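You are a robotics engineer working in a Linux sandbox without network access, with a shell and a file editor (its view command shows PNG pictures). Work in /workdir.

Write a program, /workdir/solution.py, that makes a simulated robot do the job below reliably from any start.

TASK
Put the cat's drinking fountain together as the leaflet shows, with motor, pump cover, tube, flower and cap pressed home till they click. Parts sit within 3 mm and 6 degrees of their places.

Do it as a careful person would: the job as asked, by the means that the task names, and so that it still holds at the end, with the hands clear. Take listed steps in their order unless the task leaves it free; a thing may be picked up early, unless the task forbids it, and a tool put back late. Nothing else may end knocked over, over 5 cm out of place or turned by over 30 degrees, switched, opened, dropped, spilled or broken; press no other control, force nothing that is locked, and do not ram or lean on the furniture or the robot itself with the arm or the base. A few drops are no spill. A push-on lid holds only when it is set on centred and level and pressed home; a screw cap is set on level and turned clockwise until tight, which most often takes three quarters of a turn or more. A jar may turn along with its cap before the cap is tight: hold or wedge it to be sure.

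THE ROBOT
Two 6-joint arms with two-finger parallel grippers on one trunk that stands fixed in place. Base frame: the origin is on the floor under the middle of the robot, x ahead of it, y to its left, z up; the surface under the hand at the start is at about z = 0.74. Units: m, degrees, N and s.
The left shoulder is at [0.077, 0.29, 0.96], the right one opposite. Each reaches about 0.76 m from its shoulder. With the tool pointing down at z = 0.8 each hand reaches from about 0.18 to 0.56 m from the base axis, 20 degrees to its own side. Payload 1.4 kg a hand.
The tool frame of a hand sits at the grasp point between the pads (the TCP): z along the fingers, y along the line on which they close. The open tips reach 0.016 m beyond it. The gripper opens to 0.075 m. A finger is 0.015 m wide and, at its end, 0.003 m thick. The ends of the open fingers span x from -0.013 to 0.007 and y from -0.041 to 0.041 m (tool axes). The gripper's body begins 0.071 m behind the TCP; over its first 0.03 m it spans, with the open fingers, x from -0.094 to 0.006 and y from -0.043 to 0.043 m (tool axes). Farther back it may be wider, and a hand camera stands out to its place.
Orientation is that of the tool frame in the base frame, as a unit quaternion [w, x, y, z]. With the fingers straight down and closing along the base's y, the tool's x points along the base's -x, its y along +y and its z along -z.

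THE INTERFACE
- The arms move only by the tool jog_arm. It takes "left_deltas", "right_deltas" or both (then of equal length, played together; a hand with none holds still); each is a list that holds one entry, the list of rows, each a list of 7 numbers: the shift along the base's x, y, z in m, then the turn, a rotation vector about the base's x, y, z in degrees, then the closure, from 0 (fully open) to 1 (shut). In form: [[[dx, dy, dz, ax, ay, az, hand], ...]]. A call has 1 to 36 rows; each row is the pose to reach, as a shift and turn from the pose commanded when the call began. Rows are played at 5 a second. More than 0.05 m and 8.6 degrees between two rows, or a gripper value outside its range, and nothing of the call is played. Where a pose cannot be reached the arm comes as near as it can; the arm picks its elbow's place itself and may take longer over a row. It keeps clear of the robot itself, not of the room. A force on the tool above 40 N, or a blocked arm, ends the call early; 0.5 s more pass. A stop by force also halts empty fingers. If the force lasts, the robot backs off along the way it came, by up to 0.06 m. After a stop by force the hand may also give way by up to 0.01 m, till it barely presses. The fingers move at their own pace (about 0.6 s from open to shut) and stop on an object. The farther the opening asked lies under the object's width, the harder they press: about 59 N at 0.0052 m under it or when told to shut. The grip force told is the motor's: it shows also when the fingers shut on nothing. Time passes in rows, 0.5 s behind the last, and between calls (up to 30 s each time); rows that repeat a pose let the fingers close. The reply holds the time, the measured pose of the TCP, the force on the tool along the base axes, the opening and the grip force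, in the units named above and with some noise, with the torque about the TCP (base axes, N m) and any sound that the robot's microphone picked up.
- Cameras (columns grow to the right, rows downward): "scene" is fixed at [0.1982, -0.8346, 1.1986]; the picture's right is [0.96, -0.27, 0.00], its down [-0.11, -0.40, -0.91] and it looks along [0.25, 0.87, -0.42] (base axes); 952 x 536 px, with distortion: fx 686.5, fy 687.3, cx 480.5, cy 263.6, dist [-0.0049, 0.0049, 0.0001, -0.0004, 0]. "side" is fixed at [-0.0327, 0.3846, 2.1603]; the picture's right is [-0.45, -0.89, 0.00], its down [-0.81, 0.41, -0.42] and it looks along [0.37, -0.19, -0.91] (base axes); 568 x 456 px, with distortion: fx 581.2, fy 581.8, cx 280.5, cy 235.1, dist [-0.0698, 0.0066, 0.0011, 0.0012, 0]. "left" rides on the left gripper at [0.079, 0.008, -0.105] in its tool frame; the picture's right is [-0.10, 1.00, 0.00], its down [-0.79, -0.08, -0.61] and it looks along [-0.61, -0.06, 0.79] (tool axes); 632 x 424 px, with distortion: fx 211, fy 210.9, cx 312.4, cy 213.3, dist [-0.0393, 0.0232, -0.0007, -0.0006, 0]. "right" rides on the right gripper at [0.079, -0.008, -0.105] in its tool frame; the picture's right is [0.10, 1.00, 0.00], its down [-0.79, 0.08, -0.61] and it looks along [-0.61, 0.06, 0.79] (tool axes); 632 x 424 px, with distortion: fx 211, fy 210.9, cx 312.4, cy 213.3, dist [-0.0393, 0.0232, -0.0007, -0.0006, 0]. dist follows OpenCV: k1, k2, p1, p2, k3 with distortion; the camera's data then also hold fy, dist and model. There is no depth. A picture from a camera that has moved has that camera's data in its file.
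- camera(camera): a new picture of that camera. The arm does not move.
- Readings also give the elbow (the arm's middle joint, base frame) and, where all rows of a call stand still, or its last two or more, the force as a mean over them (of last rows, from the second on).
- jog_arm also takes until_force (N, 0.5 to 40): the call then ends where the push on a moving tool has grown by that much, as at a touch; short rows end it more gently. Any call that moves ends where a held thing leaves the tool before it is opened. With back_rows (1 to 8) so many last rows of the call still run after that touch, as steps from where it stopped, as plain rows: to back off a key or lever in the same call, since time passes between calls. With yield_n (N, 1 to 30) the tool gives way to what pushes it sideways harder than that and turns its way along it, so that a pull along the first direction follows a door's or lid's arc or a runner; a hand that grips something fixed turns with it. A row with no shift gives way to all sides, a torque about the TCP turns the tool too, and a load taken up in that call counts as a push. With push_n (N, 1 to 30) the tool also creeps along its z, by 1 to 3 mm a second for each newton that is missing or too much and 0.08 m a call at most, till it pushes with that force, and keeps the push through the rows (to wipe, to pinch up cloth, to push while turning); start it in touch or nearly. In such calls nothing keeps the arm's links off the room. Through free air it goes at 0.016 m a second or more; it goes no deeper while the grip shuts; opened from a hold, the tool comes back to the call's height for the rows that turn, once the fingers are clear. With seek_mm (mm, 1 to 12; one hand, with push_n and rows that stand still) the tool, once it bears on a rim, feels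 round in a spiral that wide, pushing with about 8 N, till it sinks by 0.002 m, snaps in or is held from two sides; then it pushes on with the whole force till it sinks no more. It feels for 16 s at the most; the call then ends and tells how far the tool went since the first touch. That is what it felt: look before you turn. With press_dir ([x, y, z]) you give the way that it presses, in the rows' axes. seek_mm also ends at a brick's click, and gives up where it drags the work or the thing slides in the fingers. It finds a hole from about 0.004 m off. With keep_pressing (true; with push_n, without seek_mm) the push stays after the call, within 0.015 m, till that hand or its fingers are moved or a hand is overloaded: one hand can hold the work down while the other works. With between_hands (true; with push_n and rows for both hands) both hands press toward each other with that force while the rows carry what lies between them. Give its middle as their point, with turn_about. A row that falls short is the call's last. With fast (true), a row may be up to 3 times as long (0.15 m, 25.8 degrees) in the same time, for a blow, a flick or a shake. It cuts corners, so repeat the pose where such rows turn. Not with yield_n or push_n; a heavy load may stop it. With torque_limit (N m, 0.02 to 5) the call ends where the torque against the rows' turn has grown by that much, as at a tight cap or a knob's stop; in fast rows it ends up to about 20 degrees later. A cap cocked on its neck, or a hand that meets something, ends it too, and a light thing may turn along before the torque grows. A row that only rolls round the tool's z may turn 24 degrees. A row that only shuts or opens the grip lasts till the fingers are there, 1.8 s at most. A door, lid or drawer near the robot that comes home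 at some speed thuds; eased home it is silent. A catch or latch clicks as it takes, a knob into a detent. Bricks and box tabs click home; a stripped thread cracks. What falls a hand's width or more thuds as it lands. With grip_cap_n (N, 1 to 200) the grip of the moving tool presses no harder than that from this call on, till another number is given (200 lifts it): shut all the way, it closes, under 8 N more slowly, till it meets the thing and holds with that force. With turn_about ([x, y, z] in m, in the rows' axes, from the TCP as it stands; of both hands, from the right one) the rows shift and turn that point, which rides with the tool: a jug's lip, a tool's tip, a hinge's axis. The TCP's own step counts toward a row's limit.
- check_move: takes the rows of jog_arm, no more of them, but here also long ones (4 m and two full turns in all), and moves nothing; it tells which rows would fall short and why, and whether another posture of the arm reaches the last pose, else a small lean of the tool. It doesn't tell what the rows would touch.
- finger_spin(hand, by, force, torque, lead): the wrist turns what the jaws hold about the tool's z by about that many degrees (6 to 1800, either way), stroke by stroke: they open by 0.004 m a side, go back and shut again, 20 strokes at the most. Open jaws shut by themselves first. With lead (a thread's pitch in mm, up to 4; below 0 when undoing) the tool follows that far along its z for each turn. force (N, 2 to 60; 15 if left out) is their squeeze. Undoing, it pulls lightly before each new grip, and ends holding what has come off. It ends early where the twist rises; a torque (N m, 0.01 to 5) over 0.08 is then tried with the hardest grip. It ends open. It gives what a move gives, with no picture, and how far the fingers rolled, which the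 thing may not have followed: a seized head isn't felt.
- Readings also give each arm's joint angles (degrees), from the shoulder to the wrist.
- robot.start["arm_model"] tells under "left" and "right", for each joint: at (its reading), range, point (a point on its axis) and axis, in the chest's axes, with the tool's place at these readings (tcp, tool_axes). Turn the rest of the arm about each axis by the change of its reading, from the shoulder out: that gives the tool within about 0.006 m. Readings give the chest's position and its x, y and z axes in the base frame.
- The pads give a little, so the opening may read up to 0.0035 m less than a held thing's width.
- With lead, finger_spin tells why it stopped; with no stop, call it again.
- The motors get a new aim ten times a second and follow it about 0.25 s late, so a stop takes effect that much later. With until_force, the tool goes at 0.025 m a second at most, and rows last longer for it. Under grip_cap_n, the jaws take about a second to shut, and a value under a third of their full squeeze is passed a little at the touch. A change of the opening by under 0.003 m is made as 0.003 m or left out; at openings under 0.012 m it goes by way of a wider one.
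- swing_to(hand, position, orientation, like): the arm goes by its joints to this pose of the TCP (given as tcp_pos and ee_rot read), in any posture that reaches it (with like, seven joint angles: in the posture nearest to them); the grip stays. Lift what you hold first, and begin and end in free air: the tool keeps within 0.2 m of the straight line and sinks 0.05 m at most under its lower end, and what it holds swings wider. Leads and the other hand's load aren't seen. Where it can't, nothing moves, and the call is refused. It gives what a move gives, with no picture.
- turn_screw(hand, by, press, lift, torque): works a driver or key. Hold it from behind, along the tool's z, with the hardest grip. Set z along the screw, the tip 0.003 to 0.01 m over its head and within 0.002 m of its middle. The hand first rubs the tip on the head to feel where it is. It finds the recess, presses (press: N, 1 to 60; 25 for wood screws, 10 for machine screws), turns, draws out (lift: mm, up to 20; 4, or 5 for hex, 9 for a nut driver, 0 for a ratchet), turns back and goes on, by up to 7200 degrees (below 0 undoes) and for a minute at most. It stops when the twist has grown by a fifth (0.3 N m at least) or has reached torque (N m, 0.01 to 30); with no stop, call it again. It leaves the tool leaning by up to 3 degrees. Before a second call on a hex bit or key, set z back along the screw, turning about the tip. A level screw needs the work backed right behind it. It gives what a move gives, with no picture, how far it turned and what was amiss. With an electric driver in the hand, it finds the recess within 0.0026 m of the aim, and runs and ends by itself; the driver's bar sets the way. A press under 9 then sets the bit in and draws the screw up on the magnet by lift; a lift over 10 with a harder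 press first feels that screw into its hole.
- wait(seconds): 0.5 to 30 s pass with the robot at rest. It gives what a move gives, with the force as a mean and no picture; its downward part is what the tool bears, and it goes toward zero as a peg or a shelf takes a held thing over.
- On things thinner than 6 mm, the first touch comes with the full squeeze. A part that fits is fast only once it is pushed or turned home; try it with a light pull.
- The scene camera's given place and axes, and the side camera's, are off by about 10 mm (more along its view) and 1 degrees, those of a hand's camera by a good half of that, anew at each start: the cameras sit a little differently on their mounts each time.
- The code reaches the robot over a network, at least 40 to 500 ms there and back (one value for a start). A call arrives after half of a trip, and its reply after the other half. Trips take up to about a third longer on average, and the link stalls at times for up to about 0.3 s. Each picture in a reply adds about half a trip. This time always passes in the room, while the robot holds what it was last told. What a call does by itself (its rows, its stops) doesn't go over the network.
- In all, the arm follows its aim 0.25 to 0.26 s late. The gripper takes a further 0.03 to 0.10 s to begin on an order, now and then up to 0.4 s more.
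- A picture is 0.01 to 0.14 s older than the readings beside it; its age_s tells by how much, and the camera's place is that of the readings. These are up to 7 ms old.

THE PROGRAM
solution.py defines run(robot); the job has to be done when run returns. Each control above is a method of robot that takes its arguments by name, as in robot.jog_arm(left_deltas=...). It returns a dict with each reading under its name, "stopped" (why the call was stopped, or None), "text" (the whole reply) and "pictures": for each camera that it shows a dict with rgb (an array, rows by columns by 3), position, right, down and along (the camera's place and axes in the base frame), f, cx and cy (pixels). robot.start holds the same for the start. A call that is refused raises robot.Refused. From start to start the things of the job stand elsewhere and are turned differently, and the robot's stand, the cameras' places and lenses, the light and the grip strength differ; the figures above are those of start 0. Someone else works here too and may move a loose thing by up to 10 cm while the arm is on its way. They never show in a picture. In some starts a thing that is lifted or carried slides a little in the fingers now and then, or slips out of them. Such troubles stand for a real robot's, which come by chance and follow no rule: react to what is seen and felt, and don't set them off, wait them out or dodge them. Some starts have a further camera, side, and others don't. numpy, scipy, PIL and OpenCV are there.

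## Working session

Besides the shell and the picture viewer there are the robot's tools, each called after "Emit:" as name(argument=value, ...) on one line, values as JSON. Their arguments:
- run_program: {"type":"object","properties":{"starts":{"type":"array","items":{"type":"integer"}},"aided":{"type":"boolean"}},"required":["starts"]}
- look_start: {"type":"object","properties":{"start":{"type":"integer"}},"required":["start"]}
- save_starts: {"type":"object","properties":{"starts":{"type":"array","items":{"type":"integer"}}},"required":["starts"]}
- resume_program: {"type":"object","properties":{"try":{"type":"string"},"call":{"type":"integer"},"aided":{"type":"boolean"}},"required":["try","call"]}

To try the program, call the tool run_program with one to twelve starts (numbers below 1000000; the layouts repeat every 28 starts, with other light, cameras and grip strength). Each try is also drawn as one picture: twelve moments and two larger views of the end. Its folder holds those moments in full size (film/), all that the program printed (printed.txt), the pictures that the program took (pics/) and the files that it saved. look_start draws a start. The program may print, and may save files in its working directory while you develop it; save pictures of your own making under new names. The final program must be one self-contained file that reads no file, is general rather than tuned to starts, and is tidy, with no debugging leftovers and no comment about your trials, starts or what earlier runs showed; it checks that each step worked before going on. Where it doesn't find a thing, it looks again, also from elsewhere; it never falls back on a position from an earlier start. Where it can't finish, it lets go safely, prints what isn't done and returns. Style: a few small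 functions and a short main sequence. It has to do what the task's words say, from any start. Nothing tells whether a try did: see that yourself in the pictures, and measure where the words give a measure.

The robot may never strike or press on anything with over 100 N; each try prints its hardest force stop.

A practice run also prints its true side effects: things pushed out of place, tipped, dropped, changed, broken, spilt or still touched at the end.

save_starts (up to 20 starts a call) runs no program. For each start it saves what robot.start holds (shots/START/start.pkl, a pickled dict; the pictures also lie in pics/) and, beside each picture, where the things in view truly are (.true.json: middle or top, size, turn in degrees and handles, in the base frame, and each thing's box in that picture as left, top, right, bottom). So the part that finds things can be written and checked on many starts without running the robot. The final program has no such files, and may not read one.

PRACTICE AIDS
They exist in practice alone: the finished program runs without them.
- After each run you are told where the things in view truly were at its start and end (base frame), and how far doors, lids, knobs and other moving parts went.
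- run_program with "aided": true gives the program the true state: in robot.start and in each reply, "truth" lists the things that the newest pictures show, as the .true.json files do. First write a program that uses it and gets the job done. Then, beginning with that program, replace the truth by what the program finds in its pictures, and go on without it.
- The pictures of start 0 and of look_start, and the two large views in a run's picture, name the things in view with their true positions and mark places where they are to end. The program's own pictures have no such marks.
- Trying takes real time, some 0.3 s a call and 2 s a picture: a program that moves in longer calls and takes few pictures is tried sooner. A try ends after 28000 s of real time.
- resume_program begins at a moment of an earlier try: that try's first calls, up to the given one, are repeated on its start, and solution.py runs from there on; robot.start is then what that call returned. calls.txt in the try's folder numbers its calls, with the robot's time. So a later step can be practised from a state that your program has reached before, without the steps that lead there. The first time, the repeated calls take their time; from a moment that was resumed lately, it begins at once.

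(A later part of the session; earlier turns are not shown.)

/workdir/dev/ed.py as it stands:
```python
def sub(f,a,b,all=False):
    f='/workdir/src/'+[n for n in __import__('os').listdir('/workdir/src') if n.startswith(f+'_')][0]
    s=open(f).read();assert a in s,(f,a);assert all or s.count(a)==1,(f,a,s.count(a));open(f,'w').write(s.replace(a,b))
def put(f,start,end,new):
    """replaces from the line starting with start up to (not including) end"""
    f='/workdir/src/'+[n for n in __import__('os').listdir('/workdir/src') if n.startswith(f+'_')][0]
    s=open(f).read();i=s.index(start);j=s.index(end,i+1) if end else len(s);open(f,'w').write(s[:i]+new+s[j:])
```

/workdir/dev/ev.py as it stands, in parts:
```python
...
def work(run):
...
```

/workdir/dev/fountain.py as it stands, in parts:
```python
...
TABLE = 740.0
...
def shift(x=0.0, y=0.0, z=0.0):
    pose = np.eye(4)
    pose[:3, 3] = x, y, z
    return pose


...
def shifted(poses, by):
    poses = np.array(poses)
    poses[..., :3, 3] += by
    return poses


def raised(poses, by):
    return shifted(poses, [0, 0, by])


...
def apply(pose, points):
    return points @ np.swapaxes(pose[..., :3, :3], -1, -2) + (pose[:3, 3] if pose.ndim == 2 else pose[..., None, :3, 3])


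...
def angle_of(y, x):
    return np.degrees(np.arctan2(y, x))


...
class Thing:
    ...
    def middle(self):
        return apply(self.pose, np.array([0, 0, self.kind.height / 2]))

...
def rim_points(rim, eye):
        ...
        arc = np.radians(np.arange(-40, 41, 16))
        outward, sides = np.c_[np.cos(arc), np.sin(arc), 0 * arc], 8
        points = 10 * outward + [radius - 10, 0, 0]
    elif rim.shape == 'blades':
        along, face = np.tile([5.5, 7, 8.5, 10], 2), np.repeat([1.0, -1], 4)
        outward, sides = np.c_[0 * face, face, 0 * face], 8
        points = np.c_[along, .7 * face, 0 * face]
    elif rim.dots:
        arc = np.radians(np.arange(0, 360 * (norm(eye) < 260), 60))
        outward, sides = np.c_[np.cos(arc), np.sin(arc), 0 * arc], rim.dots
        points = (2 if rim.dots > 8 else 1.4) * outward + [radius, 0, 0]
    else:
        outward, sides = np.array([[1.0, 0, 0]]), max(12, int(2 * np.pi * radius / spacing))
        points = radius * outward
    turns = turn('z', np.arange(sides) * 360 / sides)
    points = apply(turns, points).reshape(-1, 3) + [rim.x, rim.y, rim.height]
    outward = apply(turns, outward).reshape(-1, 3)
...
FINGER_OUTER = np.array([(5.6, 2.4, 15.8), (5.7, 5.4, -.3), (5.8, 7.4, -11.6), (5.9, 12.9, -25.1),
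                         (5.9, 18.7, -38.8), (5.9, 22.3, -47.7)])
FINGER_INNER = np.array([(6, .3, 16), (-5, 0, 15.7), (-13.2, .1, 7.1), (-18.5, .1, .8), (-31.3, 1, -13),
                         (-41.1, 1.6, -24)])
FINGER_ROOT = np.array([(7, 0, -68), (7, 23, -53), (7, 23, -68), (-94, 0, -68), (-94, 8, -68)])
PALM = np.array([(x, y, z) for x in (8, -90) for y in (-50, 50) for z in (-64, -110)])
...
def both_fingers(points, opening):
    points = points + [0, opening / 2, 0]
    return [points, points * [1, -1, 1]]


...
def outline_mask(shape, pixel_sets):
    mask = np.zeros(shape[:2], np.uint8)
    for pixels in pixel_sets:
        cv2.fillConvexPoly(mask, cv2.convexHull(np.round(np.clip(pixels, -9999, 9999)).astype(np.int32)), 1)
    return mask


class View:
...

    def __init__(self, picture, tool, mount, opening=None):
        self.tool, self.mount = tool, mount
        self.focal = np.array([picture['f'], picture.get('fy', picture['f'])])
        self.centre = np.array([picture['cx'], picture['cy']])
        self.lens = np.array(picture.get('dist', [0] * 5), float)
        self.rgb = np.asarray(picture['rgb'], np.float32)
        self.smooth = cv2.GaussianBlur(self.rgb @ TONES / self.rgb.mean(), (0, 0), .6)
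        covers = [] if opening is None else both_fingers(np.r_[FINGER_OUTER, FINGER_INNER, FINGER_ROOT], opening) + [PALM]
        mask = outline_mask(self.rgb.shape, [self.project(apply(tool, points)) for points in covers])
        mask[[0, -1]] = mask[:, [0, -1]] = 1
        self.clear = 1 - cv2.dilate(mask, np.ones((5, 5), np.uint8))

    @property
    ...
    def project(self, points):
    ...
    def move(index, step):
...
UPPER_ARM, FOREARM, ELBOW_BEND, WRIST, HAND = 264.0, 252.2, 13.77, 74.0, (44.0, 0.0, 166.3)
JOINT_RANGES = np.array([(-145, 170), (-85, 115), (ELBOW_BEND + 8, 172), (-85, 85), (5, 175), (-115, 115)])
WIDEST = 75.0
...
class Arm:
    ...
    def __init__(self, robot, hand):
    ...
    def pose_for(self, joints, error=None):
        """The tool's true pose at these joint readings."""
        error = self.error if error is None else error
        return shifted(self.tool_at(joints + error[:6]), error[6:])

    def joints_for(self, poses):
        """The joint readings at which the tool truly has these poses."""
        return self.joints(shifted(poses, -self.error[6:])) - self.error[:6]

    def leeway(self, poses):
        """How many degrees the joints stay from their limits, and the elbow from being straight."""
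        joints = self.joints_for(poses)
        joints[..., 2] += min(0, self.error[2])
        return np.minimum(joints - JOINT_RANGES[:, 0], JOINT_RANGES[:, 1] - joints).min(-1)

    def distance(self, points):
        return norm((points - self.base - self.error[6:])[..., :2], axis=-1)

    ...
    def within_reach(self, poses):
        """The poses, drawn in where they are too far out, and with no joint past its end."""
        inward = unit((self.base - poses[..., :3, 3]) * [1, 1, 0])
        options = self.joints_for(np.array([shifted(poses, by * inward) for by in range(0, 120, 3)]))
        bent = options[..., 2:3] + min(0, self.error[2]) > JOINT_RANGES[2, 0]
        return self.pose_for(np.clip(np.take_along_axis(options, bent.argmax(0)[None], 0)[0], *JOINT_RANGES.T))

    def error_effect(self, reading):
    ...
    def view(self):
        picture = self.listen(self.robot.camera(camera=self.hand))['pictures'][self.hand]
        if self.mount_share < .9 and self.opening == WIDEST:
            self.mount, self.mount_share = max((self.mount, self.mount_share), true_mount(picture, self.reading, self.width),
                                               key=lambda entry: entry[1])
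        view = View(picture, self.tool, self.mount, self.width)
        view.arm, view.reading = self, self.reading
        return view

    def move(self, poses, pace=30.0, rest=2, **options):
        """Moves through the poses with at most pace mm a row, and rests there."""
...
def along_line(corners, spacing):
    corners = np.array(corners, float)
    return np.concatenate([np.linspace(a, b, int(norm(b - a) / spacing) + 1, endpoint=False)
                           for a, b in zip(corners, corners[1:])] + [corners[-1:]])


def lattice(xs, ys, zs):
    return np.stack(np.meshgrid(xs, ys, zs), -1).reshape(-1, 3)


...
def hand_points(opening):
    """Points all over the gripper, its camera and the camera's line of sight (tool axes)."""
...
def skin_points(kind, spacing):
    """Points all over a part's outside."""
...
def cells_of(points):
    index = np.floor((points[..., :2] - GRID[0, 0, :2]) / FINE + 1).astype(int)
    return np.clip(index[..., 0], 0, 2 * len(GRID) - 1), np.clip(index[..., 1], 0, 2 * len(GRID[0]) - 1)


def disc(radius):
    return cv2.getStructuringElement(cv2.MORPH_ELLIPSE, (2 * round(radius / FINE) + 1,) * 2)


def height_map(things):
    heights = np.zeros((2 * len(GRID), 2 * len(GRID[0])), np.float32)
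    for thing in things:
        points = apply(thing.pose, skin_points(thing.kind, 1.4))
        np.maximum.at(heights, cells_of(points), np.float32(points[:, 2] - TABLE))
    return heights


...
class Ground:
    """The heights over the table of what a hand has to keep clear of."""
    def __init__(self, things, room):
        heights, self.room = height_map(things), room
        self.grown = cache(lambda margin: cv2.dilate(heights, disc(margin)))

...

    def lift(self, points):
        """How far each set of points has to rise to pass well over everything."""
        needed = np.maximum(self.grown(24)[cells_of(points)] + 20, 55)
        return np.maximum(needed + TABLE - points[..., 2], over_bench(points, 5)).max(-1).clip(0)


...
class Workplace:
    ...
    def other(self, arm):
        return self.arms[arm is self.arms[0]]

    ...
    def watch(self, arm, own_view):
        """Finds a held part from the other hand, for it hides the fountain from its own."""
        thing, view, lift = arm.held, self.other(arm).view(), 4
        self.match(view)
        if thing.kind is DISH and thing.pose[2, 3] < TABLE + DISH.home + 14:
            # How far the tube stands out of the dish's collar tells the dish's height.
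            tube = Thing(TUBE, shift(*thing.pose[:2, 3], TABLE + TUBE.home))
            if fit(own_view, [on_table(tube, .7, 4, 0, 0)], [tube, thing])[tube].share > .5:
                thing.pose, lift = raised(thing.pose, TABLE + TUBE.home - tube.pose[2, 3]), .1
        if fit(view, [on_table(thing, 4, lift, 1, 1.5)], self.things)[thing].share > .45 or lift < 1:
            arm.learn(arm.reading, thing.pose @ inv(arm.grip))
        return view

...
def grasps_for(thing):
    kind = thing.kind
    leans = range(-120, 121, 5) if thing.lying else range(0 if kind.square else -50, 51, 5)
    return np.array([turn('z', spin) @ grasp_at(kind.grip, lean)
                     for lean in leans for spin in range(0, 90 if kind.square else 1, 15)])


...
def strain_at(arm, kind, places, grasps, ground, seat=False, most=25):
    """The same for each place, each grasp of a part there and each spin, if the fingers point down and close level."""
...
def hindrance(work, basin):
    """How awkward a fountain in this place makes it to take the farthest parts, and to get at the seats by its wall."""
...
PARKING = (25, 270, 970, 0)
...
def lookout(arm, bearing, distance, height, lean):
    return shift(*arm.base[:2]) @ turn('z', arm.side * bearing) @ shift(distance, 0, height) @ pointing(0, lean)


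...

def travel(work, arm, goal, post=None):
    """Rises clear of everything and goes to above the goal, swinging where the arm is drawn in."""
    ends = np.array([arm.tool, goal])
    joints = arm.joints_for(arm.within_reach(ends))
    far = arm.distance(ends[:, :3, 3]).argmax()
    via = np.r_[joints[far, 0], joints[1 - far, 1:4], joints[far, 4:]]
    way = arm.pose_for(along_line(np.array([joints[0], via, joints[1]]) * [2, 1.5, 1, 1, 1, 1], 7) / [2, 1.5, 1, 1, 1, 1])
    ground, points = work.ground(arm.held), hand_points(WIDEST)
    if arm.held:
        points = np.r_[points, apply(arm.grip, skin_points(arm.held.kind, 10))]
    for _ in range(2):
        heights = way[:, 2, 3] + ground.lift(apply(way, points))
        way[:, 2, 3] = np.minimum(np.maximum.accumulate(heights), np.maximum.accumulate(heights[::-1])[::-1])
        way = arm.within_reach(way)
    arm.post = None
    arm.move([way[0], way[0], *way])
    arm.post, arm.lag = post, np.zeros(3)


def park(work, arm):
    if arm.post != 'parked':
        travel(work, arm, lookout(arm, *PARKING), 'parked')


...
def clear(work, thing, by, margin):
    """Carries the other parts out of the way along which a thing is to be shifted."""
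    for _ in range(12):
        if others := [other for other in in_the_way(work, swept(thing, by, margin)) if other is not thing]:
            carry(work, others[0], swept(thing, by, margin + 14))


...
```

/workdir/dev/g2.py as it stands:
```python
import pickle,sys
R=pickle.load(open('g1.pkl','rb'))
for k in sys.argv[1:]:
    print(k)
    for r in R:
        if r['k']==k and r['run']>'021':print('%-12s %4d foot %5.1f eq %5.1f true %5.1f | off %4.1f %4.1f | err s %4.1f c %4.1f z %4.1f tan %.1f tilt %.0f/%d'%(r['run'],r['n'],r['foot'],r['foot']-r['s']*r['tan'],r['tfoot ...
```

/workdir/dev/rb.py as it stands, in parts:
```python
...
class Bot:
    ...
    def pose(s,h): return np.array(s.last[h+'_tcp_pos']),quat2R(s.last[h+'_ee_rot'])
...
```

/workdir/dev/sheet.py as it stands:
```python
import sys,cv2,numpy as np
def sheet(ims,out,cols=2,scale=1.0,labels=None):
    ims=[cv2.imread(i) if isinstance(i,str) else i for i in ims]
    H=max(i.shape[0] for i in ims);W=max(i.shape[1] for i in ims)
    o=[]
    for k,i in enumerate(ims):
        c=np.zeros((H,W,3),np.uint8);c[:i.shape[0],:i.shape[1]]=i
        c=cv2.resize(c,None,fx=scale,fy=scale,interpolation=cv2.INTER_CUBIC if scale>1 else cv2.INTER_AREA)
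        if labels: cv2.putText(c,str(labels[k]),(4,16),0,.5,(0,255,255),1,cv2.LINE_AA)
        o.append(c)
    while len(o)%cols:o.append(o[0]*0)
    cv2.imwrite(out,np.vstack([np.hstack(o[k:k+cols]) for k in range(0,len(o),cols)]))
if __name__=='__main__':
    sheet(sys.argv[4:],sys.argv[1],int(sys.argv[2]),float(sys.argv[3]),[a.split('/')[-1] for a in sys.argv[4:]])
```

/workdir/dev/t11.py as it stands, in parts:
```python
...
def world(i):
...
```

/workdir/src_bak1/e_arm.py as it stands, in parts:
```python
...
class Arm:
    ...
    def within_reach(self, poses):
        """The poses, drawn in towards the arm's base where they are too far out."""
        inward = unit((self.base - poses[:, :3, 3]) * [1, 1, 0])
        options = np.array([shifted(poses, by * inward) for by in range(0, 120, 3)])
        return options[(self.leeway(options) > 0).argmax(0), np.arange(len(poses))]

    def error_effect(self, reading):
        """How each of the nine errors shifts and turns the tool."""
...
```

View /workdir/v/a.png

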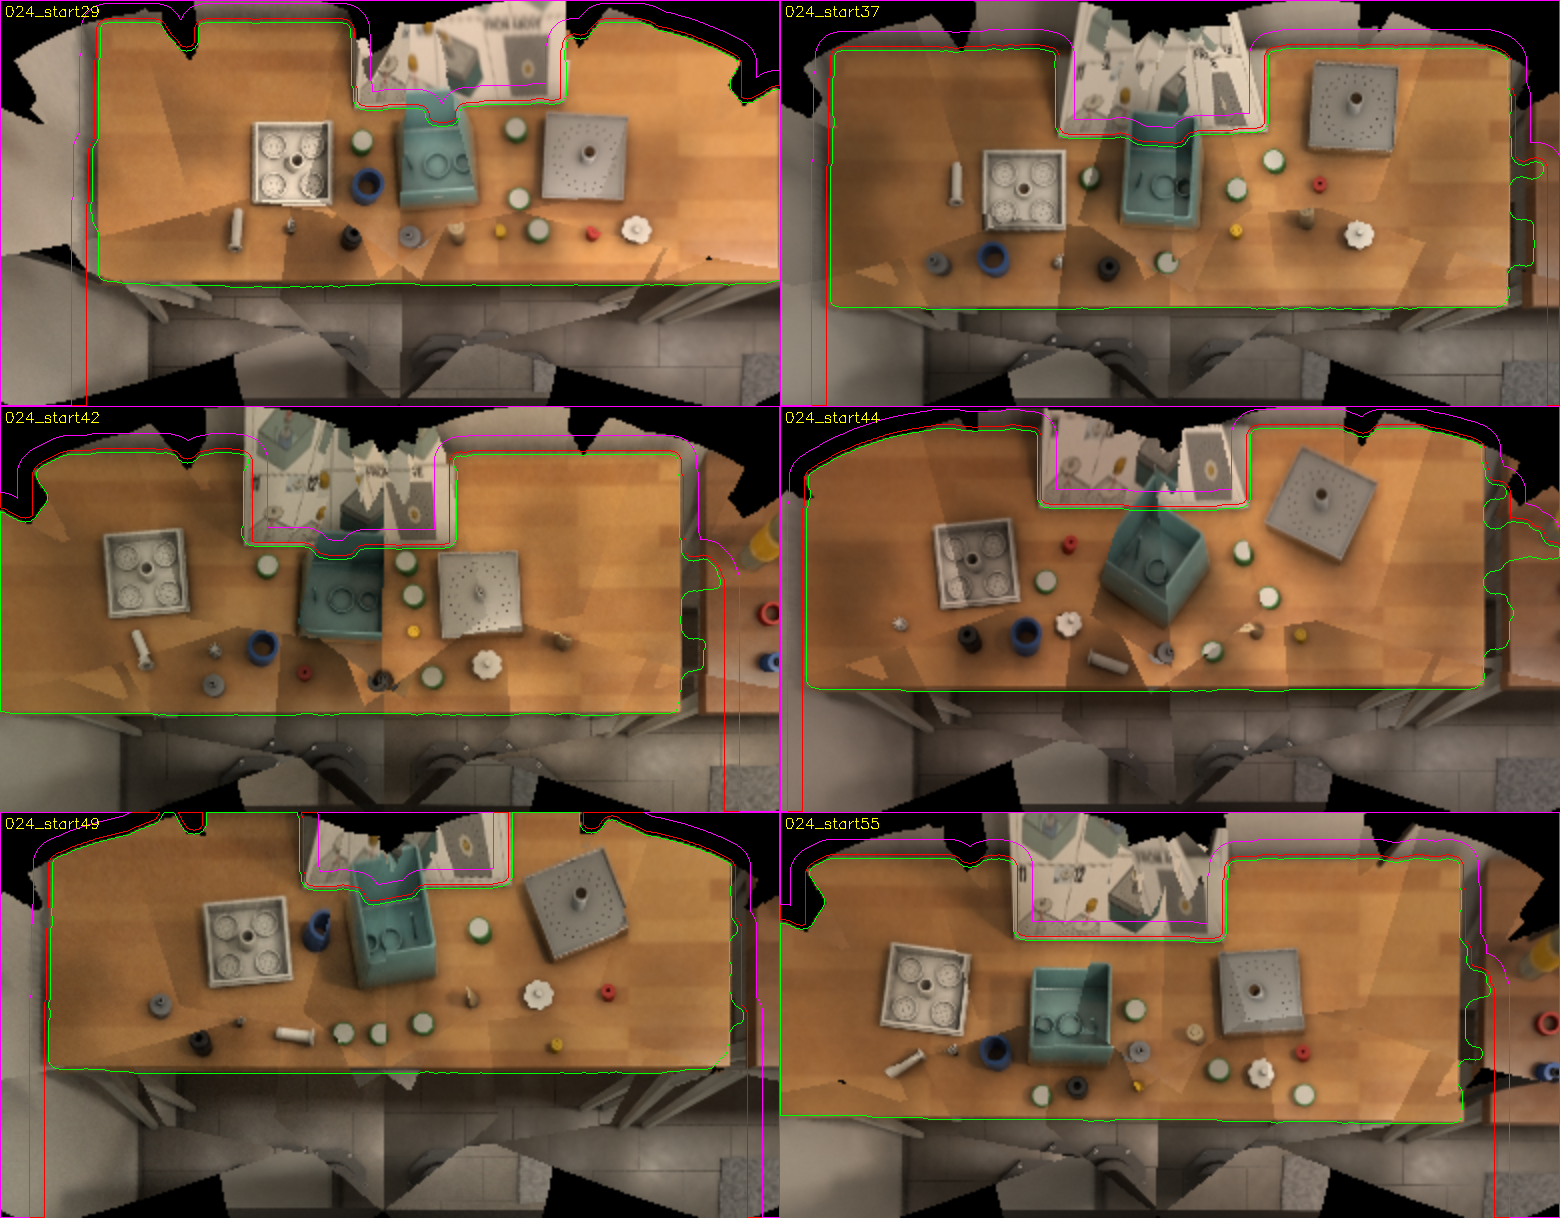

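```bash
cd /workdir/dev; cp -r ../src ../src_bak2; cat > e1.py <<'E'
from ed import *
sub('e',"(ELBOW_BEND + 8, 172)","(ELBOW_BEND + 13, 172)")
put('e',"    def leeway(self, poses):","    def distance(self, points):",'''    def elbow(self, poses):
        """The least that the elbow may be bent by: when it is nearly straight, the readings go far wrong."""
        read, ideal = self.joints_for(poses)[..., 2], self.joints(poses)[..., 2]
        return np.minimum(read, ideal) - .3 * abs(read - ideal)

    def leeway(self, poses):
        """How many degrees the joints stay from their limits."""
        joints = self.joints_for(poses)
        joints[..., 2] = self.elbow(poses)
        return np.minimum(joints - JOINT_RANGES[:, 0], JOINT_RANGES[:, 1] - joints).min(-1)

''')
sub('e','''        options = self.joints_for(np.array([shifted(poses, by * inward) for by in range(0, 120, 3)]))
        bent = options[..., 2:3] + min(0, self.error[2]) > JOINT_RANGES[2, 0]
        return self.pose_for(np.clip(np.take_along_axis(options, bent.argmax(0)[None], 0)[0], *JOINT_RANGES.T))
''','''        options = np.array([shifted(poses, by * inward) for by in range(0, 120, 3)])
        first = (self.elbow(options) > JOINT_RANGES[2, 0]).argmax(0)
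        return self.pose_for(np.clip(self.joints_for(shifted(poses, 3 * first[..., None] * inward)), *JOINT_RANGES.T))
''')
put('j',"def travel(work, arm, goal, post=None):","def park(work, arm):",'''def way_to(arm, goal, ground, points, inward):
    """Poses that lead over everything to above the goal. The arm swings as it is at the nearer end, or drawn in by a share."""
    ends = arm.within_reach(np.array([arm.tool, goal]))
    joints = arm.joints_for(ends)
    posture = (1 - inward) * joints[arm.distance(ends[:, :3, 3]).argmin()] + inward * arm.joints_for(lookout(arm, *PARKING))
    corners = [joints[0], *(np.r_[end[0], posture[1:4], end[4:]] for end in joints), joints[1]]
    way = arm.pose_for(along_line(np.array(corners) * [2, 1.5, 1, 1, 1, 1], 7) / [2, 1.5, 1, 1, 1, 1])
    for _ in range(2):
        heights = way[:, 2, 3] + ground.lift(apply(way, points))
        way[:, 2, 3] = np.minimum(np.maximum.accumulate(heights), np.maximum.accumulate(heights[::-1])[::-1])
        way = arm.within_reach(way)
    return way


def travel(work, arm, goal, post=None):
    """Goes to above the goal, by the way that keeps best off what stands round the table."""
    ground, points = work.ground(arm.held), np.r_[hand_points(WIDEST), hand_points(0)]
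    if arm.held:
        points = np.r_[points, apply(arm.grip, skin_points(arm.held.kind, 10))]
    ways = [way_to(arm, goal, ground, points, inward) for inward in (0, .15, .3, .5)]
    way = min(ways, key=lambda way: ground.intrusion(apply(way, points)).max())
    arm.post = None
    arm.move([way[0], way[0], *way])
    arm.post, arm.lag = post, np.zeros(3)


''')
sub('g','''        heights, self.room = height_map(things), room
''','''        heights, self.room, self.near_room = height_map(things), room, cv2.dilate(room, disc(30))
''')
sub('g','''    def lift(self, points):''','''    def intrusion(self, points):
        """How deep each set of points comes into what may stand round the table, or near it."""
        return (self.near_room[cells_of(points)] + TABLE - points[..., 2]).max(-1).clip(0)

    def lift(self, points):''')
# the holding hand is blanked out in the watcher's picture
sub('c','''    def __init__(self, picture, tool, mount, opening=None):''','''    def __init__(self, picture, tool, mount):''')
sub('c','''        covers = [] if opening is None else both_fingers(np.r_[FINGER_OUTER, FINGER_INNER, FINGER_ROOT], opening) + [PALM]
        mask = outline_mask(self.rgb.shape, [self.project(apply(tool, points)) for points in covers])
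        mask[[0, -1]] = mask[:, [0, -1]] = 1
        self.clear = 1 - cv2.dilate(mask, np.ones((5, 5), np.uint8))
''','''        self.clear = np.pad(np.ones(np.subtract(self.rgb.shape[:2], 6), np.uint8), 3)

    def blank_out(self, tool, opening):
        """Leaves out the part of the picture that a gripper covers."""
        covers = both_fingers(np.r_[FINGER_OUTER, FINGER_INNER, FINGER_ROOT], opening) + [PALM]
        mask = outline_mask(self.rgb.shape, [self.project(apply(tool, points)) for points in covers])
        self.clear[cv2.dilate(mask, np.ones((5, 5), np.uint8)) > 0] = 0
''')
sub('e','''        view = View(picture, self.tool, self.mount, self.width)
''','''        view = View(picture, self.tool, self.mount)
        view.blank_out(self.tool, self.width)
''')
sub('h','''        thing, view, lift = arm.held, self.other(arm).view(), 4
''','''        thing, view, lift = arm.held, self.other(arm).view(), 4
        view.blank_out(arm.tool, arm.width)
''')
sub('b',"360 * (norm(eye) < 260)","360 * (norm(eye) < (400 if rim.dots > 8 else 260))")
E
python e1.py
cat >> lab.py <<'E'
_View=F.View
def View(pic,tool,mount,width=None):
    v=_View(pic,tool,mount)
    if width is not None:v.blank_out(tool,width)
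    return v
E
python -c "import lab" && (python t11.py $(seq 0 13) > o1.txt & python t11.py $(seq 14 27) > o2.txt; wait; cat o1.txt o2.txt | cut -c1-200)
```

```text
0 16s [-70. -20.] [474, 511] tube:l95r-45l15/l10c3 idge:r20/r10c0 dish:r20/l15c0top ower:r20/l15c0 cap:r20/l15c0
1 13s [-120.   80.] [520, 498] (idge r10) tube:l95l-55r15/r10c3 idge:r15/r10c0 dish:r20/r15c0top ower:r15/r15c0 cap:r15/r20c0
2 11s [-90.  40.] [503, 510] (idge r10) tube:l-45l15/l10c1 idge:r15/r10c0 dish:r20/l15c0top ower:r20/l20c0 cap:r20/l20c0
3 23s [-120.    0.] [483, 530] tube:[loat l0][lter l0]DRAG30l110l-55l15/l10c3 idge:r15/r15c0 lter:[dish r25]DRAG65r35l5 dish:r20/l15c0top ower:r25/l15c0 cap:r25/l15c0
4 14s [-110.   20.] [506, 525] tube:l-45l15/l10c3 idge:r25l15/l10c0 dish:r35/l20c0top ower:r20/l20c0 cap:r20/l20c0
5 12s [-60.  20.] [474, 523] (idge r10) tube:l95r-45r20/l10c3 idge:r15/r10c0 dish:r20/l15c0top ower:l15/l15c0 cap:r20/l15c0
6 12s [-90.   0.] [517, 429] tube:l-50r15/r10c3 idge:r10/r10c0 dish:r40r10/r10c0top ower:r10/r10c0 cap:r10/r15c0
7 11s [-80.   0.] [487, 512] tube:l-100l-45l15/l10c4 idge:r15/r10c0 dish:r20/l15c0top ower:r20/l15c0 cap:r20/l15c0
8 13s [-120.   40.] [382, 499] tube:l100r-45l10/l5c3 idge:r20/l5c0 dish:r30/l10c0top ower:r15/l10c0 cap:r20/l10c0
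9 16s [-90. -20.] [505, 500] tube:l110r-45r15/r10c3 idge:r15/r10c0 dish:r40r15/r15c0top ower:r15/r20c0 cap:r-5/r20c0
10 17s [-110.   60.] [516, 578] tube:l110l-55l20/l15c4 idge:r25/l20c0 lder:DRAG35l30 dish:r40/l20c0top ower:r30/l20c0 cap:r30/l20c0
11 15s [-110.   60.] [530, 476] (idge l10) tube:l-55l20/r10c3 idge:r15/r10c0 dish:r50r15/r15c0top ower:r15/r15c0 cap:r15/r15c0
12 10s [0. 0.] [421, 484] tube:r-45l10/r10c3 idge:r10/r10c0 dish:r15/l10c0top ower:r15/l10c0 cap:r25/l10c0
13 9s [-110.   20.] [517, 413] tube:r-45r10/r10c3 idge:r10/r5c0 dish:r15/r10c0top ower:r10/r10c0 cap:r10/r10c0
14 15s [-110.  -20.] [430, 527] tube:l95l-55l10/l5c3 idge:r15/r10c0 dish:r20/l10c0top ower:r20/l10c0 cap:r-5l10/l15c0
15 13s [-110.    0.] [510, 462] tube:r-45r10/r5c3 idge:r10/r10c0 dish:r20/r15c0top ower:r15/r15c0 cap:r15/r15c0
16 14s [-100.    0.] [510, 540] tube:l-120r-45l15/l15c1 idge:r15/r10c0 dish:r45r25/l20c0top ower:l20/l20c0 cap:r25/l20c0
17 8s [-30.  20.] [497, 495] tube:l-45l15/r10c3 idge:r10/r10c0 dish:r15/r15c0top ower:r15/r15c0 cap:l15/r20c0
18 10s [-110.    0.] [527, 415] tube:l-45r10/r10c3 idge:r10/r10c0 dish:r30/r10c0top ower:r10/r10c0 cap:r10/r10c0
19 10s [0. 0.] [439, 547] tube:l-45l10/l5c3 idge:l20/l15c0 dish:r25/l10c0top ower:r25/l10c0 cap:r25/l15c0
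20 17s [-130.    0.] [461, 540] (idge r10) tube:l-95l-45l10/l10c3 idge:r15/r15c0 dish:r30/l15c0top ower:r25/l15c0 cap:r25/l15c0
21 20s [-120.   40.] [549, 586] tube:l-55l25/l20c4 idge:r40l20/l15c0 loat:[lter r10]DRAG20DRAG20DRAG20DRAG20LOOP dish:r45/l25c0top ower:r35/l25c0 cap:r35/l30c0
22 14s [-40.   0.] [509, 535] tube:l-55l15/l15c3 idge:r25/r10c0 dish:r25/l20c0top ower:r25/l20c0 cap:r25/l20c0
23 14s [-100.   20.] [513, 455] (ower l10) tube:l95r-45r10/r10c3 idge:r40r10/l10c0 dish:r10/r15c0top ower:l20/r15c0 cap:r10/r15c0
24 13s [-100.    0.] [545, 471] (ower l10) tube:l-45r10/r10c3 idge:r10/r10c0 dish:r35r15/r15c0top ower:l25/r15c0 cap:r15/r15c0
25 16s [-130.    0.] [504, 448] (idge r10) tube:l100r-45r10/r5c3 idge:r10/r5c0 dish:r20/r10c0top ower:r10/r15c0 cap:r10/r15c0
26 15s [-120.   40.] [522, 576] (tube l110) tube:l100l-55l20/l15c4 idge:r40l15/l15c0 dish:r30/l20c0top ower:r30/l20c0 cap:r30/l25c0
27 13s [0. 0.] [451, 665] tube:l-55l10/l5c3 idge:l20/l10c0 dish:r15l10/l10c0top ower:l30/l15c0 cap:l10/l15c0
```

```bash
cd /workdir/dev; python g2.py cap flower dish | cut -c1-120; cat g1.py
```

```text
cap
021_start12  1109 foot 137.3 eq 137.7 true 137.0 | off -0.7  1.4 | err s  0.6 c -1.0 z -0.3 tan 0.6 tilt 0/1
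021_start8    976 foot 137.3 eq 136.7 true 137.9 | off  0.8  1.2 | err s -1.6 c -1.6 z  0.6 tan 0.7 tilt 0/1
022_start10  1033 foot 138.8 eq 138.4 true 138.1 | off  0.7  0.9 | err s -0.8 c -0.9 z -0.7 tan 0.7 tilt 0/3
022_start3    958 foot 137.1 eq 138.3 true 138.5 | off -1.8 -1.2 | err s  1.7 c  1.2 z  1.4 tan 0.7 tilt 1/2
022_start5    924 foot 136.6 eq 138.4 true 138.3 | off -1.7  0.3 | err s  1.4 c -0.3 z  1.7 tan 1.0 tilt 1/1
024_start29  1182 foot 141.6 eq 142.9 true 145.7 | off -1.6  1.1 | err s  4.4 c -0.4 z  4.1 tan 0.8 tilt 1/1
024_start29  1193 foot 140.5 eq 142.5 true 144.7 | off -2.3  1.6 | err s  5.1 c -0.9 z  4.2 tan 0.8 tilt 1/2
024_start37  1942 foot 139.2 eq 139.9 true 139.3 | off -0.9 -0.4 | err s  0.8 c  0.5 z  0.1 tan 0.8 tilt 1/1
024_start4    974 foot 138.2 eq 136.6 true 138.1 | off  2.2  0.6 | err s -2.1 c -0.3 z -0.1 tan 0.7 tilt 0/1
024_start42   966 foot 137.0 eq 138.7 true 138.7 | off -1.7 -1.0 | err s  1.9 c -0.3 z  1.7 tan 1.0 tilt 1/1
024_start49  1312 foot 135.9 eq 136.6 true 136.8 | off -1.0  1.9 | err s  0.8 c -1.6 z  0.9 tan 0.8 tilt 0/1
024_start54  1155 foot 138.8 eq 139.2 true 139.2 | off -0.5 -0.1 | err s  0.9 c -0.9 z  0.4 tan 0.7 tilt 1/2
flower
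021_start12  1060 foot 120.7 eq 121.6 true 120.3 | off -1.0 -0.3 | err s  0.9 c  0.5 z -0.3 tan 0.9 tilt 0/1
021_start4    849 foot 127.7 eq 127.3 true 130.1 | off  0.5  1.1 | err s  1.5 c  0.5 z  2.4 tan 0.8 tilt 2/1
021_start4    878 foot 117.7 eq 119.0 true 119.1 | off -1.6  1.1 | err s  0.9 c -0.2 z  1.4 tan 0.8 tilt 1/1
021_start8    901 foot 125.0 eq 125.1 true 126.3 | off -0.2  1.2 | err s -0.5 c -1.8 z  1.3 tan 0.8 tilt 1/5
021_start8    914 foot 118.0 eq 118.0 true 119.3 | off -0.0  1.1 | err s -0.6 c -1.7 z  1.3 tan 0.7 tilt 0/3
022_start10   946 foot 118.1 eq 118.6 true 118.6 | off -0.6  1.0 | err s -0.4 c -1.6 z  0.5 tan 0.8 tilt 0/0
022_start3    907 foot 120.0 eq 119.7 true 119.9 | off  0.4 -1.0 | err s -1.2 c  0.3 z -0.1 tan 0.7 tilt 1/2
022_start5    844 foot 118.3 eq 118.7 true 119.7 | off -0.5 -1.0 | err s  0.5 c  0.6 z  1.4 tan 1.0 tilt 1/0
024_start29  1118 foot 117.7 eq 118.5 true 119.2 | off -0.8  0.6 | err s  0.7 c -0.4 z  1.4 tan 0.9 tilt 1/1
024_start37  1833 foot 120.0 eq 121.2 true 120.8 | off -1.5 -0.8 | err s  1.6 c  0.8 z  0.8 tan 0.8 tilt 1/1
024_start4    920 foot 117.2 eq 117.0 true 118.5 | off  0.3  0.9 | err s -0.3 c -0.7 z  1.3 tan 0.8 tilt 1/0
024_start42   871 foot 124.1 eq 127.7 true 125.6 | off -5.4  1.1 | err s  1.4 c -1.5 z  1.5 tan 0.7 tilt 1/17
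024_start42   880 foot 124.2 eq 125.4 true 123.8 | off -1.8  1.0 | err s -0.7 c -1.5 z -0.4 tan 0.7 tilt 8/13
024_start42   896 foot 119.8 eq 119.7 true 119.7 | off  0.1  0.8 | err s -1.1 c -1.5 z -0.1 tan 0.6 tilt 3/2
024_start49  1208 foot 130.4 eq 131.8 true 130.2 | off -2.0 -0.1 | err s -1.7 c -2.5 z -0.2 tan 0.7 tilt 2/2
024_start49  1225 foot 124.9 eq 128.9 true 125.2 | off -6.3  1.9 | err s  3.0 c -1.2 z  0.3 tan 0.6 tilt 0/17
024_start49  1234 foot 124.1 eq 127.3 true 124.2 | off -5.1  1.7 | err s  2.7 c -1.5 z  0.0 tan 0.6 tilt 0/14
024_start49  1241 foot 123.0 eq 125.5 true 123.2 | off -4.0  2.0 | err s  1.6 c -1.7 z  0.1 tan 0.6 tilt 0/12
024_start49  1249 foot 120.4 eq 120.4 true 120.3 | off -0.0  2.0 | err s -1.0 c -1.3 z -0.1 tan 0.6 tilt 7/7
024_start54  1069 foot 119.8 eq 120.0 true 119.5 | off -0.3 -0.3 | err s  0.7 c -0.9 z -0.2 tan 0.8 tilt 1/1
dish
021_start12   829 foot 122.6 eq 122.2 true 129.1 | off  0.4 -0.2 | err s  2.9 c  1.6 z  6.5 tan 0.8 tilt 1/1
021_start12   901 foot 117.5 eq 120.5 true 128.2 | off -3.5 -0.9 | err s  5.7 c  1.4 z 10.7 tan 0.9 tilt 1/2
021_start12   937 foot 119.3 eq 119.6 true 129.2 | off -0.5 -0.7 | err s  4.7 c  2.1 z 10.0 tan 0.9 tilt 1/2
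021_start12   971 foot 114.5 eq 114.6 true 124.2 | off -0.2  2.2 | err s  4.8 c  2.2 z  9.8 tan 0.9 tilt 1/2
021_start12  1005 foot 118.0 eq 117.6 true 128.2 | off  0.5  0.7 | err s  4.9 c  1.6 z 10.2 tan 0.9 tilt 1/2
021_start12  1021 foot  72.6 eq  74.3 true  80.2 | off -1.6 -3.2 | err s  1.8 c  4.0 z  7.6 tan 1.0 tilt 2/2
021_start4    779 foot  70.2 eq  72.1 true  72.5 | off -1.9 -1.9 | err s  0.7 c  1.1 z  2.4 tan 1.0 tilt 0/0
021_start8    858 foot  74.1 eq  69.7 true  73.3 | off  4.2 -0.0 | err s -1.9 c  0.5 z -0.8 tan 1.0 tilt 1/0
022_start10   886 foot  70.8 eq  69.5 true  73.3 | off  1.4  0.3 | err s -0.4 c -0.7 z  2.5 tan 1.0 tilt 0/0
022_start3    877 foot  68.4 eq  71.1 true  73.7 | off -2.8 -2.3 | err s  1.7 c  1.5 z  5.3 tan 1.0 tilt 1/0
022_start4    821 foot  77.2 eq  74.8 true  76.6 | off  2.5 -0.1 | err s -1.9 c -0.9 z -0.6 tan 1.0 tilt 1/1
022_start4    850 foot  73.0 eq  74.7 true  75.7 | off -1.8  0.5 | err s  0.8 c -4.3 z  2.7 tan 1.0 tilt 3/2
022_start5    783 foot  75.0 eq  72.0 true  73.8 | off  3.3  3.4 | err s -1.9 c -3.7 z -1.2 tan 0.9 tilt 0/0
024_start29  1044 foot  75.6 eq  73.1 true  76.0 | off  2.9 -0.4 | err s -1.9 c  0.1 z  0.3 tan 0.9 tilt 0/1
024_start29  1054 foot  72.6 eq  69.2 true  73.0 | off  3.9  0.3 | err s -3.9 c -0.5 z  0.3 tan 0.9 tilt 1/0
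024_start37  1038 foot 118.2 eq 116.0 true 116.9 | off  2.6  2.2 | err s -1.9 c -0.9 z -1.3 tan 0.8 tilt 0/1
024_start37  1072 foot 111.8 eq 120.1 true 116.1 | off -10.3 -2.9 | err s  1.9 c -0.7 z  4.3 tan 0.8 tilt 0/1
024_start37  1117 foot 108.6 eq 108.1 true 116.3 | off  0.5 -0.8 | err s  4.6 c  0.9 z  7.7 tan 0.9 tilt 1/2
024_start37  1174 foot 108.9 eq 110.6 true 116.5 | off -2.0  1.4 | err s  4.0 c -0.9 z  7.6 tan 0.8 tilt 0/2
024_start37  1222 foot 108.9 eq 108.8 true 116.6 | off  0.2  2.0 | err s  4.3 c  1.1 z  7.6 tan 0.9 tilt 0/1
024_start37  1260 foot 108.8 eq 108.7 true 116.6 | off  0.1  0.4 | err s  4.8 c  0.7 z  7.9 tan 0.9 tilt 1/2
024_start37  1287 foot 108.7 eq 108.7 true 116.7 | off  0.1 -1.8 | err s  5.2 c  0.9 z  7.9 tan 0.9 tilt 0/1
024_start37  1323 foot 109.3 eq 109.6 true 116.7 | off -0.4  0.4 | err s  4.5 c -0.5 z  7.4 tan 0.8 tilt 0/1
024_start37  1431 foot 109.3 eq 108.9 true 116.1 | off  0.6  1.6 | err s  5.4 c -0.6 z  6.8 tan 0.7 tilt 1/2
024_start37  1478 foot 109.6 eq 108.9 true 117.3 | off  1.0 -0.4 | err s  5.4 c -0.6 z  7.7 tan 0.7 tilt 0/1
024_start37  1538 foot 109.7 eq 107.9 true 117.5 | off  2.4 -0.1 | err s  5.0 c -0.8 z  7.8 tan 0.7 tilt 1/1
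024_start37  1549 foot 111.6 eq 109.4 true 117.5 | off  3.0  2.3 | err s  3.0 c -1.2 z  5.9 tan 0.7 tilt 0/2
024_start37  1559 foot 114.0 eq 112.2 true 117.6 | off  2.4 -0.3 | err s  1.0 c -1.2 z  3.6 tan 0.7 tilt 0/2
024_start37  1591 foot 110.0 eq 109.6 true 117.7 | off  0.4 -0.1 | err s  5.9 c -0.9 z  7.7 tan 0.7 tilt 0/2
024_start37  1600 foot 109.7 eq 110.0 true 117.7 | off -0.4 -1.1 | err s  5.8 c -0.1 z  8.0 tan 0.7 tilt 1/2
024_start37  1618 foot 109.5 eq 109.2 true 116.8 | off  0.5  1.3 | err s  5.6 c -0.3 z  7.2 tan 0.7 tilt 2/2
024_start37  1799 foot  72.4 eq  76.0 true  75.6 | off -4.0 -2.5 | err s  5.1 c  2.7 z  3.2 tan 0.9 tilt 0/0
024_start4    870 foot  72.7 eq  70.1 true  73.6 | off  2.6 -0.0 | err s -1.9 c -1.2 z  0.9 tan 1.0 tilt 0/0
024_start42   814 foot  72.8 eq  71.0 true  73.4 | off  1.9  0.7 | err s  0.2 c -1.2 z  0.5 tan 1.0 tilt 1/0
024_start44   808 foot 104.2 eq 105.8 true 115.3 | off -2.1 -0.1 | err s  8.5 c  2.7 z 11.1 tan 0.8 tilt 1/0
024_start44   820 foot 104.0 eq 103.6 true 115.3 | off  0.5 -2.4 | err s  8.5 c  2.4 z 11.4 tan 0.8 tilt 1/1
024_start44   828 foot 104.1 eq 104.1 true 115.4 | off  0.0 -1.8 | err s  9.2 c  2.9 z 11.3 tan 0.8 tilt 1/1
024_start44   836 foot 104.3 eq 105.1 true 115.4 | off -1.0 -0.1 | err s  8.4 c  2.5 z 11.1 tan 0.8 tilt 0/1
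024_start44   846 foot 103.5 eq 103.9 true 115.4 | off -0.6 -0.0 | err s 10.1 c  3.0 z 11.9 tan 0.8 tilt 1/1
024_start44   853 foot 104.0 eq 103.9 true 115.4 | off  0.1 -0.4 | err s  9.2 c  2.4 z 11.4 tan 0.8 tilt 0/1
024_start44   861 foot 103.7 eq 103.9 true 115.4 | off -0.2 -0.1 | err s  9.5 c  2.1 z 11.7 tan 0.8 tilt 1/1
024_start44   871 foot 103.9 eq 103.2 true 115.4 | off  0.9 -1.9 | err s  9.3 c  2.7 z 11.5 tan 0.8 tilt 0/1
024_start44   954 foot 103.2 eq 105.3 true 115.1 | off -2.7 -1.5 | err s  9.8 c  2.8 z 11.8 tan 0.8 tilt 1/0
024_start44   963 foot 103.4 eq 103.4 true 115.1 | off -0.1 -3.2 | err s 10.0 c  2.9 z 11.7 tan 0.8 tilt 1/1
024_start44   972 foot 105.8 eq 104.2 true 115.1 | off  2.1 -1.4 | err s  8.1 c  3.1 z  9.3 tan 0.8 tilt 0/1
024_start44   979 foot 103.2 eq 103.3 true 115.1 | off -0.2  0.7 | err s  9.7 c  3.3 z 11.9 tan 0.8 tilt 1/1
024_start44   986 foot 110.9 eq 106.4 true 115.1 | off  5.8 -1.5 | err s  5.3 c  3.0 z  4.2 tan 0.8 tilt 1/1
024_start44   998 foot 106.3 eq 108.3 true 115.1 | off -2.7 -1.9 | err s  7.5 c  1.6 z  8.8 tan 0.8 tilt 1/0
024_start44  1039 foot 105.8 eq 104.7 true 115.1 | off  1.4 -2.7 | err s  8.4 c  2.3 z  9.3 tan 0.8 tilt 1/0
024_start44  1111 foot 104.6 eq 106.0 true 115.2 | off -1.8 -0.5 | err s  9.0 c  2.9 z 10.7 tan 0.8 tilt 1/1
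024_start44  1118 foot 104.4 eq 104.0 true 115.3 | off  0.5 -1.4 | err s  8.7 c  3.3 z 10.8 tan 0.8 tilt 1/0
024_start44  1126 foot 104.7 eq 104.1 true 115.3 | off  0.8  1.7 | err s  8.8 c  2.3 z 10.5 tan 0.8 tilt 1/1
024_start44  1135 foot 106.8 eq 104.8 true 115.3 | off  2.5  0.1 | err s  7.8 c  2.7 z  8.5 tan 0.8 tilt 1/1
024_start44  1161 foot 104.2 eq 106.1 true 115.3 | off -2.5 -1.5 | err s  9.5 c  2.8 z 11.1 tan 0.8 tilt 1/1
024_start44  1170 foot 104.5 eq 104.8 true 115.3 | off -0.4 -0.6 | err s  9.6 c  2.5 z 10.9 tan 0.8 tilt 1/1
024_start44  1177 foot 104.3 eq 102.9 true 115.3 | off  1.8 -1.1 | err s  9.3 c  2.6 z 11.1 tan 0.8 tilt 1/1
024_start44  1187 foot 104.4 eq 102.2 true 115.3 | off  2.8 -0.1 | err s  9.5 c  2.5 z 11.0 tan 0.8 tilt 1/1
024_start44  1289 foot 105.3 eq 107.4 true 115.3 | off -2.7 -1.6 | err s  8.5 c  2.2 z 10.0 tan 0.8 tilt 1/1
024_start44  1300 foot 105.1 eq 105.3 true 115.4 | off -0.3 -3.1 | err s  7.9 c  2.3 z 10.3 tan 0.8 tilt 1/1
024_start44  1311 foot 107.7 eq 106.7 true 115.4 | off  1.3 -3.1 | err s  6.2 c  2.3 z  7.7 tan 0.8 tilt 1/1
024_start44  1324 foot 106.5 eq 108.3 true 116.4 | off -2.4 -1.6 | err s  8.1 c  2.2 z  9.9 tan 0.8 tilt 1/1
024_start44  1335 foot 105.3 eq 107.3 true 115.4 | off -2.7 -1.5 | err s  8.4 c  2.0 z 10.1 tan 0.8 tilt 1/1
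024_start44  1342 foot 105.4 eq 107.6 true 115.4 | off -2.9 -0.8 | err s  7.9 c  2.5 z 10.0 tan 0.8 tilt 1/1
024_start44  1350 foot 105.4 eq 107.2 true 115.4 | off -2.4 -1.5 | err s  8.1 c  2.0 z 10.0 tan 0.8 tilt 1/1
024_start44  1358 foot 104.9 eq 106.1 true 115.4 | off -1.5 -1.4 | err s  9.4 c  2.6 z 10.5 tan 0.8 tilt 1/1
024_start44  1466 foot 103.9 eq 101.5 true 115.0 | off  3.0 -0.9 | err s 10.1 c  3.1 z 11.1 tan 0.8 tilt 1/0
024_start44  1622 foot 105.9 eq 105.5 true 114.8 | off  0.5 -0.9 | err s  9.4 c  2.6 z  8.9 tan 0.8 tilt 1/1
024_start49  1146 foot  77.6 eq  76.1 true  77.0 | off  2.0  0.5 | err s -2.4 c -1.7 z -0.6 tan 0.8 tilt 1/0
024_start49  1157 foot  74.7 eq  74.1 true  75.0 | off  0.7  3.8 | err s -1.8 c -3.7 z  0.3 tan 0.8 tilt 2/1
024_start49  1164 foot  77.2 eq  76.3 true  77.0 | off  1.2  3.3 | err s -2.5 c -4.2 z -0.2 tan 0.8 tilt 1/1
024_start49  1176 foot  72.3 eq  68.5 true  73.0 | off  4.9  2.7 | err s -5.3 c -3.9 z  0.7 tan 0.8 tilt 1/0
024_start54   994 foot  73.3 eq  71.8 true  73.4 | off  1.5 -2.3 | err s  0.4 c  0.8 z  0.1 tan 1.0 tilt 1/0
from dsl import *
R=[]
for e in looks():
    if e['held'] is None or e['where'][0]!='enter':continue
    f,l=things_of(e['post']);h=l[e['held']];h.pose=e['post']['tool']@e['post']['grip'];k=h.kind
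    foot=h.pose[2,3]-740
    if foot>k.mouth+3 or (k is not DISH and k is not HOLDER and foot>max(k.mouth,20)+3):continue
    u=true_of(e,h);b=true_of(e,f[0])
    if not u or not b:continue
    seat=min((apply(f[0].pose,np.array([x,y,0.])) for x,y in k.seats),key=lambda s:norm(s[:2]-h.pose[:2,3]))
    o=e['other'];eye=apply(o['post'],o['mount'][:3,3]) if o else apply(e['post']['tool'],e['mount'][:3,3])
    s=unit((eye-h.middle)*[1,1,0]);c=np.cross([0,0,1],s);tan=(eye-h.middle)[2]/norm((eye-h.middle)[:2])
    d=1000*(np.array(u['centre'])-b['centre'])-(h.middle-f[0].middle);off=h.middle-seat
    R.append(dict(run=e['run'],n=e['n'],k=k.name,foot=foot,tfoot=foot+d[2],ft=1000*u['foot_top_z'][0]-740,s=off@s,c=off@c,ds=d@s,dc=d@c,dz=d[2],tan=tan,tilt=np.degrees(np.arccos(min(1,h.pose[2,2]))),tt=u['tilt']))
pickle.dump(R,open('g1.pkl','wb'))
```

```bash
cd /workdir/dev; cat > t12.py <<'E'
from t11 import *
w=world(21);print(w.basin.middle,angle_of(w.basin.pose[1,0],w.basin.pose[0,0]),[(t.kind.name,t.middle[:2].round()) for t in w.loose])
xs=np.nonzero(w.table[:,390])[0];print('table x',120+2*xs.min(),120+2*xs.max())
for lim in (8,10,13):
  F.JOINT_RANGES[2,0]=ELBOW_BEND+lim
  for by in ([-120,40,0],[-130,40,0],[-140,40,0],[-120,80,0],[-120,120,0],[-120,0,0],[-120,-60,0],[-120,-120,0]):
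    basin=Thing(BASIN,shifted(w.basin.pose,by))
    ground = Ground([basin] + [Thing(kind, raised(basin.pose, kind.home)) for kind in (SLEEVE, TUBE)], w.room)
    o=[]
    for k in (CARTRIDGE,FLOAT):
        t=Thing(k, basin.pose @ shift(*k.seats[0], k.home))
        o.append([strain_at(a,k,t.pose[None],grasps_for(t),ground,True).min() for a in w.arms])
    print(lim,by,w.table[cells_of(apply(basin.pose, lattice([-88, 88], [-88, 88], [0])))].all(),np.array(o).ravel(),'%.1f'%hindrance(w,basin),[round(a.distance(basin.middle)) for a in w.arms])
E
python t12.py
```

```text
[661.   -5.  774.8] 100.0 [('rotor', array([503., 297.])), ('sleeve', array([676., 146.])), ('float', array([ 561., -437.])), ('cartridge', array([ 550., -166.])), ('filter holder', array([659., 283.])), ('filter', array([501., -70.])), ('filter', array([ 683., -185.])), ('filter', array([482.,  21.])), ('filter', array([482.,  91.])), ('dish', array([ 727., -372.])), ('motor', array([458., 370.])), ('pump cover', array([533., 454.])), ('tube', array([475., 189.])), ('flower', array([ 556., -298.])), ('cap', array([ 456., -332.]))]
table x 432 766
8 [-120, 40, 0] True [ 2. inf inf inf] 19.4 [549, 586]
8 [-130, 40, 0] False [1.5 inf inf inf] 18.6 [540, 578]
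8 [-140, 40, 0] False [1.2 inf inf inf] 18.4 [532, 570]
8 [-120, 80, 0] True [1.4 inf inf inf] 33.1 [531, 610]
8 [-120, 120, 0] True [1.3 inf 6.  inf] 24.0 [515, 635]
8 [-120, 0, 0] True [2.9 inf inf inf] 20.0 [570, 564]
8 [-120, -60, 0] True [ 6. inf inf inf] 23.1 [604, 535]
8 [-120, -120, 0] True [inf 5.  inf 3.3] 25.0 [642, 512]
10 [-120, 40, 0] True [2.1 inf inf inf] 19.5 [549, 586]
10 [-130, 40, 0] False [1.5 inf inf inf] 18.6 [540, 578]
10 [-140, 40, 0] False [1.2 inf inf inf] 18.4 [532, 570]
10 [-120, 80, 0] True [1.4 inf inf inf] 33.1 [531, 610]
10 [-120, 120, 0] True [1.3 inf 6.3 inf] 24.3 [515, 635]
10 [-120, 0, 0] True [2.9 inf inf inf] 20.1 [570, 564]
10 [-120, -60, 0] True [6.2 inf inf inf] 23.4 [604, 535]
10 [-120, -120, 0] True [inf 5.  inf 3.3] 25.0 [642, 512]
13 [-120, 40, 0] True [2.1 inf inf inf] 19.6 [549, 586]
13 [-130, 40, 0] False [1.5 inf inf inf] 18.7 [540, 578]
13 [-140, 40, 0] False [1.2 inf inf inf] 18.5 [532, 570]
13 [-120, 80, 0] True [1.4 inf inf inf] 33.2 [531, 610]
13 [-120, 120, 0] True [1.3 inf inf inf] 33.0 [515, 635]
13 [-120, 0, 0] True [3.1 inf inf inf] 20.3 [570, 564]
13 [-120, -60, 0] True [6.6 inf inf inf] 23.8 [604, 535]
13 [-120, -120, 0] True [inf 5.3 inf 3.3] 25.3 [642, 512]
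```

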